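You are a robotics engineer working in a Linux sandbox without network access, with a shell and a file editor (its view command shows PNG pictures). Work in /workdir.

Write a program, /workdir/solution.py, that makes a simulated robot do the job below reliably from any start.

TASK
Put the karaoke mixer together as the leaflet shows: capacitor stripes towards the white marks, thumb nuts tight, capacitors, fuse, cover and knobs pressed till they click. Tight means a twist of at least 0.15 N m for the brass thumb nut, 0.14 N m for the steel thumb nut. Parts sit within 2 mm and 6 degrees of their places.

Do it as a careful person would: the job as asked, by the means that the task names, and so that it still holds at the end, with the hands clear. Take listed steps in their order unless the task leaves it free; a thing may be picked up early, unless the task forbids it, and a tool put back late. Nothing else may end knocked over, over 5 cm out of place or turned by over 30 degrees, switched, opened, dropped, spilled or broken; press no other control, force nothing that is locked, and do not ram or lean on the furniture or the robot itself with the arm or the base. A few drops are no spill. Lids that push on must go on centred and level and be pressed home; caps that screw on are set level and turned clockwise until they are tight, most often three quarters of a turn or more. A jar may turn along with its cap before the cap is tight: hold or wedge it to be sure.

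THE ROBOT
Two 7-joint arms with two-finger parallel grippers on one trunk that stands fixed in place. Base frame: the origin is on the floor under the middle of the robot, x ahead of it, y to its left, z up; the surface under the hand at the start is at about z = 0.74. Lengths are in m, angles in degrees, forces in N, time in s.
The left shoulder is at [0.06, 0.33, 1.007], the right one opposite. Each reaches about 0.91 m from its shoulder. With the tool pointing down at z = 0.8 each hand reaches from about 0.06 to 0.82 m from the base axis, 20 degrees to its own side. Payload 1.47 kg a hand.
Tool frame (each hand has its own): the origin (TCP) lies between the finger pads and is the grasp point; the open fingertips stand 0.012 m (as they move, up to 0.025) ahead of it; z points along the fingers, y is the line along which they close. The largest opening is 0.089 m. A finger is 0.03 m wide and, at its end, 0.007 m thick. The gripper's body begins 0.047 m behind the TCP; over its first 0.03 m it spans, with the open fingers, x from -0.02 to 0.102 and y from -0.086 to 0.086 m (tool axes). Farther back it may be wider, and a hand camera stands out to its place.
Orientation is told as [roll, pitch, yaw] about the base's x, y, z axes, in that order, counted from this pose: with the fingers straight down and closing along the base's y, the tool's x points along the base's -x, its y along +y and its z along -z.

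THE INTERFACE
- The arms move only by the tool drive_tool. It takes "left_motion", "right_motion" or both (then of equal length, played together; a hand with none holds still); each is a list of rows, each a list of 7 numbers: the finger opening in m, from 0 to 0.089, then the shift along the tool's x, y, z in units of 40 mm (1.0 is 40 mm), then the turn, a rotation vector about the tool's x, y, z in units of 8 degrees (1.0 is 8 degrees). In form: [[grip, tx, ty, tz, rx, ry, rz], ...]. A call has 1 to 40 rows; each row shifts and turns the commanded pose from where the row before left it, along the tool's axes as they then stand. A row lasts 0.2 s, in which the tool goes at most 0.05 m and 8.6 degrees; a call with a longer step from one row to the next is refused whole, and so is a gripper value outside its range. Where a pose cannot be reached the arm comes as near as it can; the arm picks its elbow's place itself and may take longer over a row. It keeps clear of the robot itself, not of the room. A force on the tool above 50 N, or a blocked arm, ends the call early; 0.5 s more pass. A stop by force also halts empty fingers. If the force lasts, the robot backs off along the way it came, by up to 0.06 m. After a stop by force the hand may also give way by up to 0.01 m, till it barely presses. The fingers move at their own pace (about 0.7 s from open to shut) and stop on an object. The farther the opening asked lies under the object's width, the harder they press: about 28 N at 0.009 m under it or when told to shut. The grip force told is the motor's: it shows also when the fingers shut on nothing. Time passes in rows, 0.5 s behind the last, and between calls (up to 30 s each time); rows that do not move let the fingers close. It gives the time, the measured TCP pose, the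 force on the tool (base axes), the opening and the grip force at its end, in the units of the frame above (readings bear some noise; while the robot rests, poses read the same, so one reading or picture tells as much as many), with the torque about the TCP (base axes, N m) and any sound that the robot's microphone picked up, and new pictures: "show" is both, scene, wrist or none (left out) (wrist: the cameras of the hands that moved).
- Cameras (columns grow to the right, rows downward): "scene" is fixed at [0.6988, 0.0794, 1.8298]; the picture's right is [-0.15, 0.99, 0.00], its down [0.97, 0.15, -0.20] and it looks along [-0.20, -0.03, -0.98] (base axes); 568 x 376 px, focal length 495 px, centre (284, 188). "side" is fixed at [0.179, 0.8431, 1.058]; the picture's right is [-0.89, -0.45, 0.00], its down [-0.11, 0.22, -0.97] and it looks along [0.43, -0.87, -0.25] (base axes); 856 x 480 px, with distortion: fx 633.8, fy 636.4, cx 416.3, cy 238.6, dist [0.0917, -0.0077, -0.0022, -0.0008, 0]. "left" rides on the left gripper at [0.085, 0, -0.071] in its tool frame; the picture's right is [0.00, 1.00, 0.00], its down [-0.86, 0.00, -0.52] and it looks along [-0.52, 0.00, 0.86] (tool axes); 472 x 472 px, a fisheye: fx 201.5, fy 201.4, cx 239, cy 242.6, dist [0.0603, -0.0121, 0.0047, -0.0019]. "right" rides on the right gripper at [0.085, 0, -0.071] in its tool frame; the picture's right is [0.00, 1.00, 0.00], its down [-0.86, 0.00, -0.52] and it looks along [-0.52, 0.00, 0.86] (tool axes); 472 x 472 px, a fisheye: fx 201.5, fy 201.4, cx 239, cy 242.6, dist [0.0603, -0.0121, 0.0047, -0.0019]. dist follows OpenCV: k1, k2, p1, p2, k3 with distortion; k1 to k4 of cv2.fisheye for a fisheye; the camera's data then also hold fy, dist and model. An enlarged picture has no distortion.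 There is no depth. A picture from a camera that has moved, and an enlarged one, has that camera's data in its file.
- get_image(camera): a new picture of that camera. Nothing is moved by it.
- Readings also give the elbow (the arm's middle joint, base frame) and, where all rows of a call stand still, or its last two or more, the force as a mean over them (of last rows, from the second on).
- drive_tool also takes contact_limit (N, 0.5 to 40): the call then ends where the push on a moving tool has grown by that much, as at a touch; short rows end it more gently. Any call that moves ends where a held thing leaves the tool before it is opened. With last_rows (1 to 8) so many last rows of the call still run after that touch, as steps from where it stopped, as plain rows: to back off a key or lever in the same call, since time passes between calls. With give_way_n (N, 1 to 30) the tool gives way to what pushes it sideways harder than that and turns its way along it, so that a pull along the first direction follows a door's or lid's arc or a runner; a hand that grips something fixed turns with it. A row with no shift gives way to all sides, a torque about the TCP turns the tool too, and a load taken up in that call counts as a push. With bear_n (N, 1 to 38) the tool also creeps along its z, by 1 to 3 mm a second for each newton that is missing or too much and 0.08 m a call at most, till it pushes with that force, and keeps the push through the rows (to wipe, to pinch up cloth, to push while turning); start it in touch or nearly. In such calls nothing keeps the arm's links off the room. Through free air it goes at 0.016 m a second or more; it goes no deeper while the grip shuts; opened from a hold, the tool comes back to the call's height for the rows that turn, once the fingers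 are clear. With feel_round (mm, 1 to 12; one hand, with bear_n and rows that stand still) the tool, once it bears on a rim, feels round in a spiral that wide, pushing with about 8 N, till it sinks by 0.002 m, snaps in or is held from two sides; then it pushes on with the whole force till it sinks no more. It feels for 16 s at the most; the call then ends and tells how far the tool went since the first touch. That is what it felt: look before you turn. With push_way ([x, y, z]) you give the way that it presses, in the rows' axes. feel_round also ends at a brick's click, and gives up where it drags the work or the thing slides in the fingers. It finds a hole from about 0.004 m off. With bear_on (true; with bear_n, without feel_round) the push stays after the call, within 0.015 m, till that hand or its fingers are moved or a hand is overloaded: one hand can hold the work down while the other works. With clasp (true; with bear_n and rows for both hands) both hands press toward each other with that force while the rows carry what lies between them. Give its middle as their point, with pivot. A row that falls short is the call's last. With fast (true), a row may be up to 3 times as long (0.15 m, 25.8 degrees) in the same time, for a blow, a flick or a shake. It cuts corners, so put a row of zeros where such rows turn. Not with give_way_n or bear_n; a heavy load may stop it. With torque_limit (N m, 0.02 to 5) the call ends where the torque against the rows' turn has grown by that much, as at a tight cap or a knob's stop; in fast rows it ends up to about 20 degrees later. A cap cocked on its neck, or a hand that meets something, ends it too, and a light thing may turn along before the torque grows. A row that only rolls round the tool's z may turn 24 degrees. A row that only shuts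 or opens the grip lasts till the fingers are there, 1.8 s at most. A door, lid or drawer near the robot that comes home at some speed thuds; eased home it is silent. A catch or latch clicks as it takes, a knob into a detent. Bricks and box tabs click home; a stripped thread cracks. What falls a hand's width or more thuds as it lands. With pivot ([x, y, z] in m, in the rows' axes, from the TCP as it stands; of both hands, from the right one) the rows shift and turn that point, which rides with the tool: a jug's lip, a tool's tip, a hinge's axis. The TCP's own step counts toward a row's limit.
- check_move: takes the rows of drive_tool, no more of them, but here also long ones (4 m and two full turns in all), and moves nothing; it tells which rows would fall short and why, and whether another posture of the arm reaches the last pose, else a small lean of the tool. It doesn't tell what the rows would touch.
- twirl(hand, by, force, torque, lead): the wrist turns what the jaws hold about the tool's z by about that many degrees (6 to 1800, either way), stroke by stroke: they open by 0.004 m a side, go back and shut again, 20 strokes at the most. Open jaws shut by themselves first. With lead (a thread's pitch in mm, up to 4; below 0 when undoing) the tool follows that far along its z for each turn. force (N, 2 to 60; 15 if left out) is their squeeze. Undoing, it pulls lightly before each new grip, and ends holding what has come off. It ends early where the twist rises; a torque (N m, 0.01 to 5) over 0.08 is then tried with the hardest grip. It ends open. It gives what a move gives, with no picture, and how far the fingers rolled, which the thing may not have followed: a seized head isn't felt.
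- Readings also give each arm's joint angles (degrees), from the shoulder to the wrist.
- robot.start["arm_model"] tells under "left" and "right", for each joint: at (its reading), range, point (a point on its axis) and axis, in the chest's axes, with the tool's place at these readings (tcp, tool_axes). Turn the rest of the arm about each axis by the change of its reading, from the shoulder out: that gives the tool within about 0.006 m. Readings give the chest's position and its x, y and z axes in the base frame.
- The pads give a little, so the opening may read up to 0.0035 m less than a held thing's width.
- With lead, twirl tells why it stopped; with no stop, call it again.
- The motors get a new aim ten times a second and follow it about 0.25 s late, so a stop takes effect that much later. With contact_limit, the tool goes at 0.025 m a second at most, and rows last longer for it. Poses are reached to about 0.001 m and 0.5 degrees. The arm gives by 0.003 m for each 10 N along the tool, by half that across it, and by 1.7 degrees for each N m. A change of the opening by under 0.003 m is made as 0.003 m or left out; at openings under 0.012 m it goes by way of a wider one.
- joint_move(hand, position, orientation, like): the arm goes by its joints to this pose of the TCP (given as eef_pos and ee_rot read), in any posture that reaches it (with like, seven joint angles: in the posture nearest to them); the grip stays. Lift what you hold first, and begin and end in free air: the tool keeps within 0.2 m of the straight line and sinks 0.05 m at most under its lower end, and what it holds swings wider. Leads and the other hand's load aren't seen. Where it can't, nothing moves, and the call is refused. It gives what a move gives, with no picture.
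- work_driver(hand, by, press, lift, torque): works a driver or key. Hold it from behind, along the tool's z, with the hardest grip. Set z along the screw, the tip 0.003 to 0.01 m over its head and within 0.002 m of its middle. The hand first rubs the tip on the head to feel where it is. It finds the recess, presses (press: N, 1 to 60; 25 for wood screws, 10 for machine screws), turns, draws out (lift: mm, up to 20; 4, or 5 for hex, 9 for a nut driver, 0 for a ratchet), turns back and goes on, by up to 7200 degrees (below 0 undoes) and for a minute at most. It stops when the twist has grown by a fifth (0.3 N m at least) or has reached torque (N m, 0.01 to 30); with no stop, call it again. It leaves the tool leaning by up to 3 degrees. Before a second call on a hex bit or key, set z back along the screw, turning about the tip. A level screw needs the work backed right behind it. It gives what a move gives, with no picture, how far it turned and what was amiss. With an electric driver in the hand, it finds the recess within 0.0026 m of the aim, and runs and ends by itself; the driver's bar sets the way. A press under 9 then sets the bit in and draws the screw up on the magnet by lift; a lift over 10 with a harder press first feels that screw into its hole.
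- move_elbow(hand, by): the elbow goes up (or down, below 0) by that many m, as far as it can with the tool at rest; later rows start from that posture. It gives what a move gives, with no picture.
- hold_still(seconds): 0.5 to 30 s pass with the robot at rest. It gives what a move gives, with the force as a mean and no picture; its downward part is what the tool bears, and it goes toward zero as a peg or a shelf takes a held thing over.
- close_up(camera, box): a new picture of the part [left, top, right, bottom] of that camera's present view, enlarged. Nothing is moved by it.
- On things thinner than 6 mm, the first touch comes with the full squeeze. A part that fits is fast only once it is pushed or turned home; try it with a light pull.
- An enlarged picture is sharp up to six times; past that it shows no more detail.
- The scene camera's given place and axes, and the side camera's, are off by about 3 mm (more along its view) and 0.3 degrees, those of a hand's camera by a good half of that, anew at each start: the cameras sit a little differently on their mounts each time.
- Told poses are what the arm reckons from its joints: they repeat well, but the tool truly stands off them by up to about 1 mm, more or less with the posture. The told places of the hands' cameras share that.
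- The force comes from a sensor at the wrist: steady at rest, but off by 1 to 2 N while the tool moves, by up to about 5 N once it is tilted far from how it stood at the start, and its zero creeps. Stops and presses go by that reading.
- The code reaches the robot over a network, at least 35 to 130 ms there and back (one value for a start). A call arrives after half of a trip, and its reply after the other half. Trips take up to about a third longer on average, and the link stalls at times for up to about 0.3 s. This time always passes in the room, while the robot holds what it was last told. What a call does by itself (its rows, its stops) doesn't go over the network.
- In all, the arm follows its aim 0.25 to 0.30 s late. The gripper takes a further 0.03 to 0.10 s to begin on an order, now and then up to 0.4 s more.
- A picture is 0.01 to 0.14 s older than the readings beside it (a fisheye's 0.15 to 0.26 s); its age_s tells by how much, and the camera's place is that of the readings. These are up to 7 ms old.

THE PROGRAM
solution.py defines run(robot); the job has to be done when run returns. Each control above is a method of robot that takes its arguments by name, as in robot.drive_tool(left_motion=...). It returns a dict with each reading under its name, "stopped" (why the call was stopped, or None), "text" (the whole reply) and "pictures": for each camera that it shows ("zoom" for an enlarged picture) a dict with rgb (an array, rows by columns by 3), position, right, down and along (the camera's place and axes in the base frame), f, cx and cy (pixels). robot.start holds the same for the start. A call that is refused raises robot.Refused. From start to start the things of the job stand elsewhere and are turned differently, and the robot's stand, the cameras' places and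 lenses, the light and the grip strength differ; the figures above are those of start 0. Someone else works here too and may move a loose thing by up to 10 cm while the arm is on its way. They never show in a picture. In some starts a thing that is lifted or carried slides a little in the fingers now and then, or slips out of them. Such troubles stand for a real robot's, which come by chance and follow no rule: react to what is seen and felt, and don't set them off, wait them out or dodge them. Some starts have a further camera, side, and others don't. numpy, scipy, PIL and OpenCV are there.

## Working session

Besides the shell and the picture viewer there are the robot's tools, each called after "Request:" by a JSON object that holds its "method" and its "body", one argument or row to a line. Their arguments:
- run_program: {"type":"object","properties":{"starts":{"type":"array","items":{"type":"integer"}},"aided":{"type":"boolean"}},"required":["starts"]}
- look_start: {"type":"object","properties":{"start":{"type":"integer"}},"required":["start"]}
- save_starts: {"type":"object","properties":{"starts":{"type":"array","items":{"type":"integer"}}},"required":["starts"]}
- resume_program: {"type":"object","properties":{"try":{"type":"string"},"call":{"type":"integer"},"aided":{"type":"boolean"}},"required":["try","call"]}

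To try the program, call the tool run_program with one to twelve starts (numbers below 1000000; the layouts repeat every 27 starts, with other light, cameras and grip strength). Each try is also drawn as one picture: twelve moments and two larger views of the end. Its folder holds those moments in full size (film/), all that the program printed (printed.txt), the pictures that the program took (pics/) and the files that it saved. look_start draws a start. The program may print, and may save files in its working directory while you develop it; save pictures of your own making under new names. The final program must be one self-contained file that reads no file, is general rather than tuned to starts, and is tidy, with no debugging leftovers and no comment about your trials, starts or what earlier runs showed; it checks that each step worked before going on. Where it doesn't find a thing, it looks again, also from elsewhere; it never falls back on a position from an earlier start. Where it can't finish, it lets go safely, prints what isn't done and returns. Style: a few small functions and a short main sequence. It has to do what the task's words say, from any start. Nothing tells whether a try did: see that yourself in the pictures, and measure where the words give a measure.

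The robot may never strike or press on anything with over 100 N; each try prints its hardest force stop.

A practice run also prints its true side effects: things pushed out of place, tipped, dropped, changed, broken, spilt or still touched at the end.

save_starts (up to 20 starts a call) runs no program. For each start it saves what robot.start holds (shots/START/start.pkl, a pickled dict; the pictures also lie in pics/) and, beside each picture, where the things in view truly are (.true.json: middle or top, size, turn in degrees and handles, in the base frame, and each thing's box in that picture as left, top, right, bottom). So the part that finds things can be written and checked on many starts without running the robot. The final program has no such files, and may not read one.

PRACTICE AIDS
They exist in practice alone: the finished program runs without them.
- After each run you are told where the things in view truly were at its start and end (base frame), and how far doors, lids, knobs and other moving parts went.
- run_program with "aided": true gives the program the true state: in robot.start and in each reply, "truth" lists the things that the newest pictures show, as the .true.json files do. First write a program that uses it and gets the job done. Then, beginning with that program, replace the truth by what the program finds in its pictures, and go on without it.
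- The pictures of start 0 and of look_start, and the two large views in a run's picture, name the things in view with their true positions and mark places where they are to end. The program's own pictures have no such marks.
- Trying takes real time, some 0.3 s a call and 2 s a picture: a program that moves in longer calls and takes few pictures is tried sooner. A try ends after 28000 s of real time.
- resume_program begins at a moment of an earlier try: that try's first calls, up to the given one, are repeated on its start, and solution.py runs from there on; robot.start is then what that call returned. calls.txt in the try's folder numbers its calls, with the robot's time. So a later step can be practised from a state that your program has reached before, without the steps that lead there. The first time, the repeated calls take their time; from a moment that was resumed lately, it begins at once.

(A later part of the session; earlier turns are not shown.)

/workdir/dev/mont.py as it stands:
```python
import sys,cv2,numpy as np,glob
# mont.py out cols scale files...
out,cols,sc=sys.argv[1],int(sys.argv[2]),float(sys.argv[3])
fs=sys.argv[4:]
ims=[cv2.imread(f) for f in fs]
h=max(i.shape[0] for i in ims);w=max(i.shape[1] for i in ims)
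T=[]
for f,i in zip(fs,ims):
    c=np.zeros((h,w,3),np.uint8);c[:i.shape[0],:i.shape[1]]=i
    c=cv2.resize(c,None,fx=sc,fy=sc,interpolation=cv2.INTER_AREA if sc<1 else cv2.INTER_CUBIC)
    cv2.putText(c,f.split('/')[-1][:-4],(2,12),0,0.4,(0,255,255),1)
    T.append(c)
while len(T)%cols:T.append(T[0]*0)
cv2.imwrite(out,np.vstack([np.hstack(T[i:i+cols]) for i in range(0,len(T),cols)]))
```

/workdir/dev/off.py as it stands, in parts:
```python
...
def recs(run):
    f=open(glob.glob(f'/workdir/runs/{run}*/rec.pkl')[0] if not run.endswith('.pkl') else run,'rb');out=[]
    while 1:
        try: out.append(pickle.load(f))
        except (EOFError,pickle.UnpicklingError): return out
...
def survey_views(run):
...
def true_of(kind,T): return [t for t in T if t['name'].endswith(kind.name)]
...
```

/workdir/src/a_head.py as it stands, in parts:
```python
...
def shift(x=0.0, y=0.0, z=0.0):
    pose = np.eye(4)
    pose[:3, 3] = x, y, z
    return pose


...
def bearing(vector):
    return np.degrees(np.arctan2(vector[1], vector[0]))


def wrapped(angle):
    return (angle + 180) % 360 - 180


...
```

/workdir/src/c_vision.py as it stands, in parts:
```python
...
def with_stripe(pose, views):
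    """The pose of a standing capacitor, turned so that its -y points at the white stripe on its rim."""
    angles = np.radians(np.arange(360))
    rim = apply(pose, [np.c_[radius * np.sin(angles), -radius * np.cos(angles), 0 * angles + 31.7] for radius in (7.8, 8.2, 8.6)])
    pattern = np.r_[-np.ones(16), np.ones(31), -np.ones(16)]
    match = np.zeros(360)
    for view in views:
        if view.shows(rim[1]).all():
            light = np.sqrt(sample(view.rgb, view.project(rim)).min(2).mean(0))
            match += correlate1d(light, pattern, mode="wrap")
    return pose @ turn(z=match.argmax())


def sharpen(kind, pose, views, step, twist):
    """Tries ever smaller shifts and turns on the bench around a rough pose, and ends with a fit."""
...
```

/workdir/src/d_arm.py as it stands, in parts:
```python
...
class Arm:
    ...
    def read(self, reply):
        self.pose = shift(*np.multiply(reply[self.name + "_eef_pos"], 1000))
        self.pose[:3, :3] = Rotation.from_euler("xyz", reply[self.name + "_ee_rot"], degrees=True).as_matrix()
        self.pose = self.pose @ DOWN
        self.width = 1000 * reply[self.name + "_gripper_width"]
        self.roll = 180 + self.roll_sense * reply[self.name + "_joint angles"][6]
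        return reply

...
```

View /workdir/start0/pics/000_scene.png

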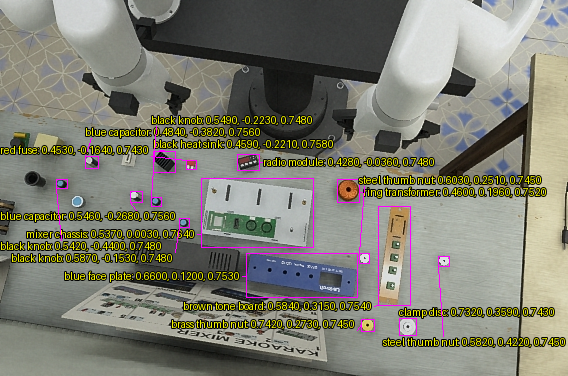

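View /workdir/start0/pics/000_side.png

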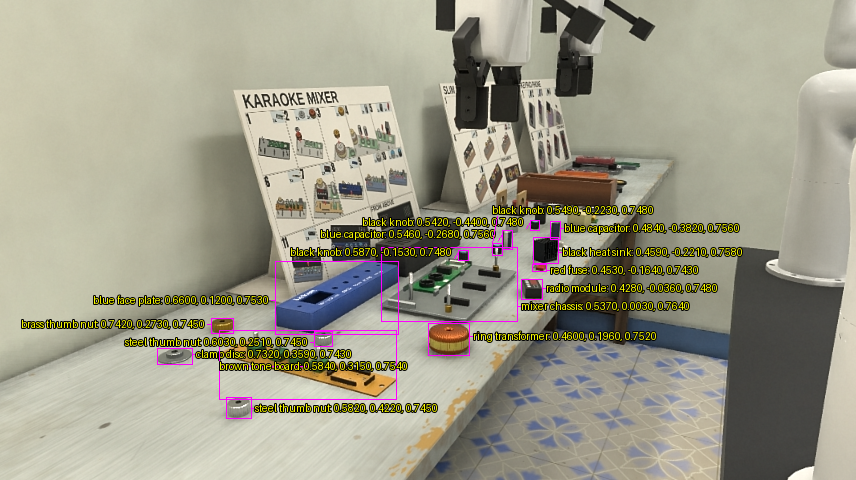

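```bash
cd /workdir && ls pics runs shots/0 shots/0/pics; cat dev/t1.py; python3 dev/mont.py pics/m.png 5 0.62 $(for i in $(seq 0 26); do echo shots/$i/pics/*scene.png; done)
```

```text
pics:
hand.png
leaf.png
m.png
m2.png

runs:
003_start2
004_start0
005_start0
006_start0
007_start0
008_start7
009_start0
010_start0
010_start27
011_start27
012_start108
013_start0
014_start109
014_start110
014_start111
014_start112
014_start113
014_start114
014_start115
014_start116
014_start117
014_start118
014_start119
014_start120

shots/0:
pics
start.pkl

shots/0/pics:
000_left.json
000_left.png
000_left.true.json
000_right.json
000_right.png
000_right.true.json
000_scene.json
000_scene.png
000_scene.true.json
000_side.json
000_side.png
000_side.true.json
import pickle,time
for f in('src/a_head','src/b_parts','src/c_vision','dev/arm0'): exec(open(f'/workdir/{f}.py').read())
np.set_printoptions(precision=2,suppress=True,linewidth=170)
tip=lambda w:np.interp(w,[0,20,30,50,70,88.8],[24.8,25.6,25.2,23,18.8,12.4])
def fingers(w):
    t=tip(w);return [b for s in(-1,1) for b in (block(0,s*(w/2+1.1),29,2.2,t-39,t-1.7),block(0,s*(w/2+4.75),29.4,5.1,t-38.5,t-0.9),block(0,s*(w/2+9.6),29,4.6,t-38.5,t-17.5))]
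def hand(w): return fingers(w)+[block(0,s*(w/2+32),37,62,-60,tip(w)-34) for s in(-1,1)]+[block(0,0,40,110,-150,-47)]
def look(a,P,extra=()):
    r=a.picture(P);a.truth=r.get('truth');return View(r['pictures']['zoom'],a.corr,[(hand(a.width),a.pose),*extra])
def calib(a):
    a.corr=np.eye(4);vs=[look(a,apply(a.pose,STAR*24+[0,s*a.width/2,5])) for s in(-1,1)]
    for v in vs:v.blockers=[]
    T,q=fit(fingers(a.width),a.pose,vs,[3,3,3,.2,.2,.2],(5,4,3,2,1.5,1,1,.7,.7,.5))
    cam=vs[0].pose;a.corr=inverse(cam)@a.pose@inverse(T)@cam;print(a.name,'calib',a.corr[:3,3],turn_of(a.corr),round(q,2))
def corners(S): return np.vstack([np.array(s.middle)+CUBE*s.half for s in S])
def say(tag,a):
    r=a.reply;ls=[l for l in r['text'].split('\n') if not l.startswith(('time','left','right','chest'))]
    print('  ',tag,'t',r['time_s'],a.pose[:3,3],'w',a.width.__round__(1),'F',a.force,'M',r[a.name+'_moment'],r[a.name+'_finger_force'],'|'.join(ls)[:330])
def settle(a,g):
    for i in range(5):
        a.move(g,rest=1);e=a.pose[:3,3]-g[:3,3]
        if length(e[:2])<0.3:break
    print('   settle',i,e,turn_of(a.pose@inverse(g)))
def flat(T): return shift(*T[:3,3])@turn(z=bearing(T[:,0]))
def offset(S,d): return [s._replace(middle=tuple(np.add(s.middle,d))) for s in S]
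def pick(a,K,T,yaw,axis=1):
    w=K.spans[axis];a.grip=min(89,w+14)
    G=tool_pose(np.add(K.grip,[0,0,tip(w)]),yaw)
    a.move(shift(z=60-K.grip[2])@T@G,rest=2)
    v=look(a,apply(T,corners(K.solids)*1.15))
    c=[t for t in a.robot.get_image(camera='scene')['truth'] if t['name'].split()[-1]==K.name.split()[-1] and(K.name[0] in 'rfthc' or t['name'][:2]==K.name[:2])]
    if c:
        t=min(c,key=lambda t:length(np.array(t['centre'][:2])*1e3-T[:2,3]));xy=np.array(t['centre'][:2])*1e3
        if length(xy-T[:2,3])>5: print('MOVED',K.name,xy);return pick(a,K,Pz(*xy,t['yaw'] if K.symmetry else 0),yaw,axis)
    T,q=fit(K.solids,T,[v],[3,3,.1,.01,.01,2 if K.symmetry and K is not CAPACITOR else .01],(3,2,1.5,1,1,.7,.5))
    print(K.name,'at',T[:3,3],round(q,2))
    a.move(T@G,contact_limit=8);settle(a,T@G)
    a.grip=max(0,w-10);a.drive([[0]*6]);say('closed',a);H=inverse(a.pose)@T
    a.move(shift(z=60)@a.pose);return H
def align(a,K,H,W,seat,hover,yaw=0):
    a.move(shift(z=60-seat[2])@W['C']@shift(*seat)@turn(z=yaw)@inverse(H),W['C']@shift(*seat[:2],hover+3)@turn(z=yaw)@inverse(H),rest=2)
    P=a.pose@H;v=look(a,np.vstack([apply(P,corners(K.solids)),apply(W['C'],seat+STAR*20)]));v2=look(a,apply(W['C'],corners(CHASSIS.solids[:1])*.8))
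    P2,q=fit(K.solids,P,[v],[2,2,.1 if len(K.solids)<8 else 1,.2,.2,2 if K.symmetry and K is not CAPACITOR else .01]);H=inverse(a.pose)@P2
    print('   held',P2[:3,3]-P[:3,3],turn_of(P2@inverse(P)),round(q,2),'H',H[:3,3])
    for u in(v,v2):u.blockers.append((K.solids,P2))
    C,q=fit(W['S'],W['C'],[v,v2],[3,3,1,.3,.3,2],(3,2,1.5,1,1,.7,.5));print('   chassis',C[:3,3],turn_of(C@inverse(flat(C))),round(bearing(C[:,0]),2),round(q,2))
    Sd=flat(C@shift(*seat));W['C']=Sd@shift(*-np.array(seat))
    g=Sd@turn(z=yaw)@inverse(H);settle(a,shift(z=hover-seat[2])@g);return g
def rel(tag,a,g): say(tag+' %s'%(a.pose[:3,3]-g[:3,3]),a)
def insert(a,g,force):
    a.move(shift(z=-2)@g,contact_limit=5);rel('down',a,g)
    a.drive([[0]*6]*8,bear_n=force);rel('bear',a,g)
def leave(a,K,W,seat,extra=8):
    a.grip=a.width+extra;a.drive([[0]*6]);a.move(shift(z=840-a.pose[2,3])@a.pose,rest=2)
    P=W['C']@shift(*seat);v=look(a,apply(P,corners(K.solids)*1.1+0));v2=look(a,apply(W['C'],corners(CHASSIS.solids[:1])*.8))
    C,q=fit(W['S']+offset(K.solids,seat),W['C'],[v,v2],[3,3,1,.3,.3,2]);P=C@shift(*seat);v.blockers.append((W['S'],C))
    P2,q=fit(K.solids,P,[v],[1,1,1,1,1,1]);print('   placed',(inverse(P)@P2)[:3,3],turn_of(inverse(P)@P2),round(q,2))
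    W['S']=W['S']+offset(K.solids,seat)
Pz=lambda x,y,a:shift(x,y,740)@turn(z=a)

import sys
sys.stdout=open('log.txt','w',buffering=1)
```

View /workdir/pics/m.png

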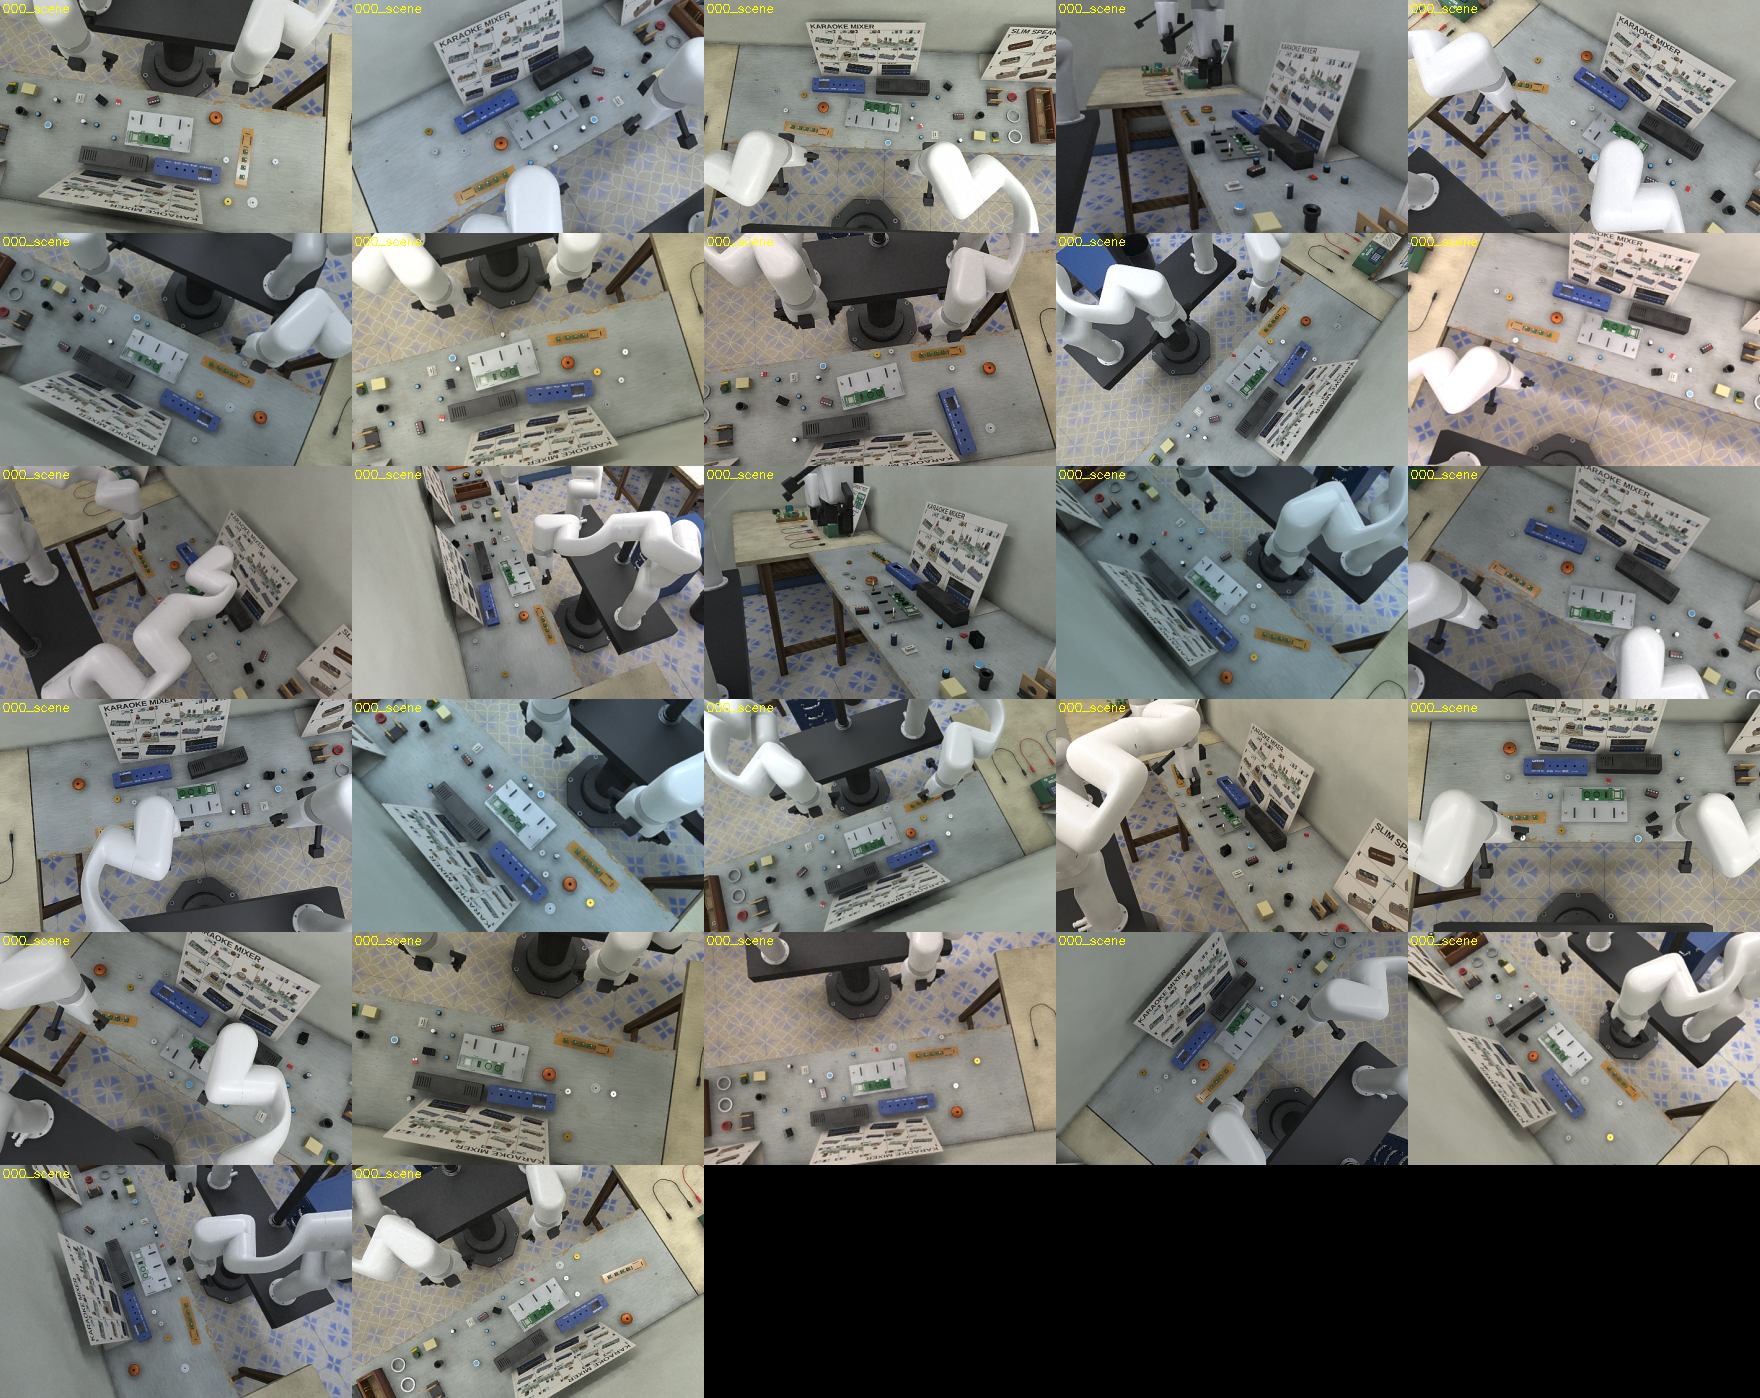

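View /workdir/pics/leaf.png

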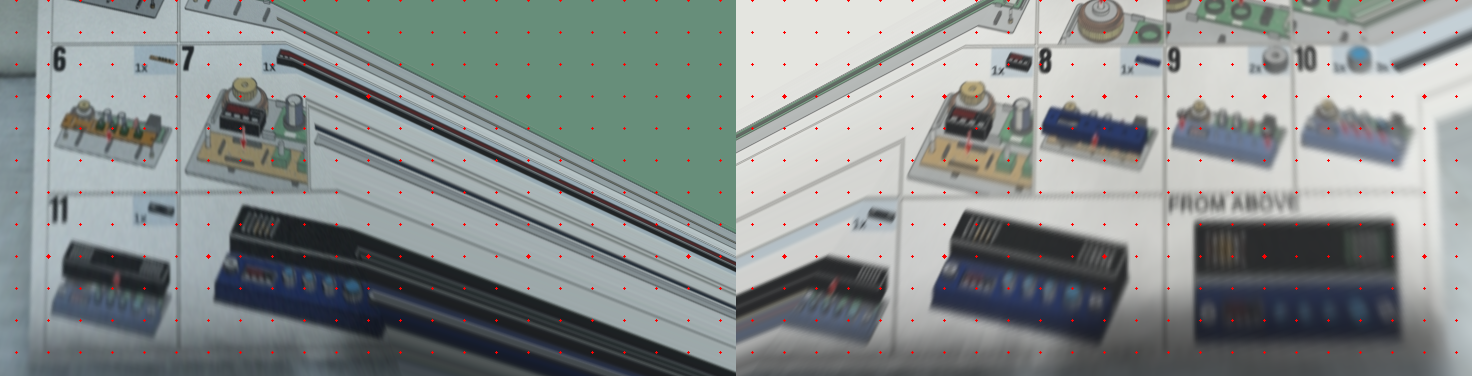

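```bash
cd /workdir && grep -l twirl runs/*/calls.txt; for f in $(grep -l twirl runs/*/calls.txt); do d=$(dirname $f); grep -h twirl $f | cut -c1-200 | head -5; grep -h -i -B2 -A1 "twirl\|rolled" $d/log.txt $d/printed.txt 2>/dev/null | cut -c1-420 | head -24; done
```

```text
runs/009_start0/calls.txt
runs/010_start0/calls.txt
runs/010_start27/calls.txt
60 114.3 s twirl
62 161.4 s twirl
64 217.1 s twirl
   down [0.27 0.41 5.85] t 64.9 [568.3  84.5 810.5] w 22.8 F [-0.3 -0.6  0.8] M [0.1, 0.0, 0.01] 21.0 stopped in row 1 (left hand): the force on the tool changed by as much as was asked; the commanded pose now lies on the row's line, as far along as the tool got
   bear [0.27 0.41 5.85] t 67.1 [568.3  84.5 810.5] w 22.8 F [-0.7 -0.2  2.6] M [0.11, 0.04, 0.01] 20.9 
   twirl [-0.43 -0.49  5.45] t 114.3 [567.6  83.6 810.1] w 35.2 F [0.  0.  0.3] M [0.01, 0.01, 0.01] 0.0 fingers rolled: 720.0|strokes: 5
   twirl [-0.73 -0.49  3.95] t 161.4 [567.3  83.6 808.6] w 35.2 F [ 0.1 -0.4  0.2] M [0.06, 0.03, 0.02] 0.1 fingers rolled: 720.0|strokes: 5
   twirl [0.17 0.21 4.35] t 217.1 [568.2  84.3 809. ] w 35.2 F [ 0.1 -0.6  0.2] M [0.1, 0.03, 0.01] 0.1 fingers rolled: 676.0|strokes: 6|stopped: the twist at the wrist rose to the torque asked for
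   placed [ 0.24 -0.1   0.62] [ 0.76 -0.83 -0.04] 0.95
161 269.0 s twirl
162 337.4 s twirl
163 349.1 s twirl
   down [0.4  0.42 3.45] t 198.6 [502.1 102.6 805.4] w 19.6 F [-0.1 -0.5  1.2] M [0.08, 0.01, 0.01] 23.0 stopped in row 1 (left hand): the force on the tool changed by as much as was asked; the commanded pose now lies on the row's line, as far along as the tool got
   bear [0.4  0.42 3.45] t 200.7 [502.1 102.6 805.4] w 19.6 F [-1.6  0.5  5.1] M [0.08, 0.08, 0.0] 22.9 
   twirl [-0.9  -0.38  2.15] t 269.0 [500.8 101.8 804.1] w 30.4 F [ 0.2 -0.8  0.2] M [0.11, 0.05, 0.0] 0.1 fingers rolled: 1080.0|strokes: 7
   twirl [-0.5  -0.48  1.15] t 337.4 [501.2 101.7 803.1] w 29.7 F [ 0.4 -0.6  0.5] M [0.08, 0.09, 0.01] 0.1 fingers rolled: 1080.0|strokes: 7
   twirl [-0.3  -0.78  1.15] t 349.1 [501.4 101.4 803.1] w 28.8 F [ 0.4 -0.7  0.2] M [0.09, 0.09, 0.01] 0.0 fingers rolled: 21.0|strokes: 2|stopped: the twist at the wrist rose to the torque asked for
   placed [-0.92 -2.18  2.33] [ 2.26  0.01 -0.03] 0.86
175 254.8 s twirl
176 256.9 s twirl
177 259.0 s twirl
   down [-0.36 -0.8  15.85] t 209.5 [501.6 101.5 819.1] w 19.5 F [0.5 0.9 3.7] M [-0.08, 0.01, 0.01] 24.4 stops so far: 3, the hardest at 54 N|stopped in row 1 (left hand): the force on the tool changed by as much as was asked; the commanded pose now lies on the row's line, as far along as the tool got
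   bear [-1.76 -0.8  16.05] t 211.7 [500.2 101.5 819.3] w 19.5 F [0.3 0.1 4. ] M [-0.11, -0.02, 0.01] 24.7 stops so far: 3, the hardest at 54 N
   twirl [-0.86  2.9  20.45] t 254.8 [501.1 105.2 823.7] w 0.0 F [0.6 0.5 0.4] M [-0.08, 0.09, 0.01] 22.7 stops so far: 3, the hardest at 54 N|fingers rolled: 380.0|strokes: 3|stopped: the grip shut on nothing
   twirl [-0.86  2.9  20.45] t 256.9 [501.1 105.2 823.7] w 0.0 F [0.4 0.5 0.4] M [-0.09, 0.07, 0.0] 22.6 stops so far: 3, the hardest at 54 N|fingers rolled: 0.0|strokes: 0|stopped: the jaws are shut, and hold nothing
   twirl [-0.86  2.9  20.45] t 259.0 [501.1 105.2 823.7] w 0.0 F [0.5 0.6 0.4] M [-0.1, 0.07, 0.0] 22.5 stops so far: 3, the hardest at 54 N|fingers rolled: 0.0|strokes: 0|stopped: the jaws are shut, and hold nothing
   placed [-0.75  0.31 -0.28] [-0.02 -0.08 -0.  ] 0.06
```

```bash
cd /workdir && sed -i 's/pattern = np.r_\[-np.ones(16), np.ones(31), -np.ones(16)\]/pattern = np.r_[-np.ones(26), np.ones(51), -np.ones(26)]/' src/c_vision.py && cat > /tmp/t.py <<'E'
exec(open('/workdir/dev/off.py').read())
for s in range(109,121):
    vs,T,ex=survey_views(f'0*_start{s}')
    print(s,[round(wrapped(bearing(sharpen(CAPACITOR,shift(*np.multiply(t['centre'][:2],1e3),740),vs,3,1)[1][:,0])-t['yaw'])) for t in true_of(CAPACITOR,T)],end=' ')
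print();print(T[0]);R=recs('014_start109');print(R[1][2]['text']);print({k:(v if k!='pictures' and k!='truth' and k!='text' else '..') for k,v in R[1][2].items() if 'right' not in k})
print(R[0][2]['arm_model']['left']['range'])
E
python3 /tmp/t.py
```

```text
109 [20, 0] 110 [-1, 0] 111 [-1, -1] 112 [-3, 0] 113 [0, 0] 114 [1, -1] 115 [0, 1] 116 [0, 0] 117 [2, -3] 118 [-1, 0] 119 [-2, -1] 120 [0, 0] 
{'name': 'mixer chassis', 'centre': [0.635, -0.103, 0.764], 'size': [0.234, 0.128, 0.047], 'yaw': -96.0, 'tilt': 0, 'foot_top_z': [0.74, 0.787]}
time_s: 2.4
left_eef_pos: [0.4797, 0.1508, 0.95]
left_ee_rot: [-0.1, 0.2, 60.2]
left_force: [-0.2, 0.0, 0.0]
left_moment: [0.0, -0.03, 0.0]
left_gripper_width: 0.0889
left_finger_force: 0.1
left_joint angles: [43.2, -1.6, -20.0, 121.6, -0.4, 59.8, -96.4]
left_elbow: [0.102, 0.315, 1.3011]
right_eef_pos: [0.4258, -0.182, 1.0689]
right_ee_rot: [0.0, 0.0, -0.1]
right_force: [-0.1, 0.2, -0.2]
right_moment: [-0.02, -0.01, 0.0]
right_gripper_width: 0.0889
right_finger_force: 0.1
right_joint angles: [82.9, -27.5, -48.1, 116.2, -20.2, 83.3, -139.3]
right_elbow: [0.0861, -0.4381, 1.2831]
left joints allow a turn about the tool's z of: [70.0, -270.0]
chest position: [-0.0001, 0.0, 1.0068]
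chest axes: [[1.0, 0.0, 0.0], [0.0, 1.0, 0.0], [0.0, 0.0, 1.0]]
{'stopped': None, 'text': '..', 'time_s': 2.4, 'left_eef_pos': [0.4797, 0.1508, 0.95], 'left_ee_rot': [-0.1, 0.2, 60.2], 'left_force': [-0.2, 0.0, 0.0], 'left_moment': [0.0, -0.03, 0.0], 'left_gripper_width': 0.0889, 'left_finger_force': 0.1, 'left_joint angles': [43.2, -1.6, -20.0, 121.6, -0.4, 59.8, -96.4], 'left_elbow': [0.102, 0.315, 1.3011], "left joints allow a turn about the tool's z of": [70.0, -270.0], 'chest position': [-0.0001, 0.0, 1.0068], 'chest axes': [[1.0, 0.0, 0.0], [0.0, 1.0, 0.0], [0.0, 0.0, 1.0]], 'truth': '..', 'pictures': '..'}
[[-175.0, 175.0], [-116.0, 118.0], [-175.0, 175.0], [-3.0, 181.0], [-175.0, 175.0], [-95.0, 178.0], [-175.0, 175.0]]
```

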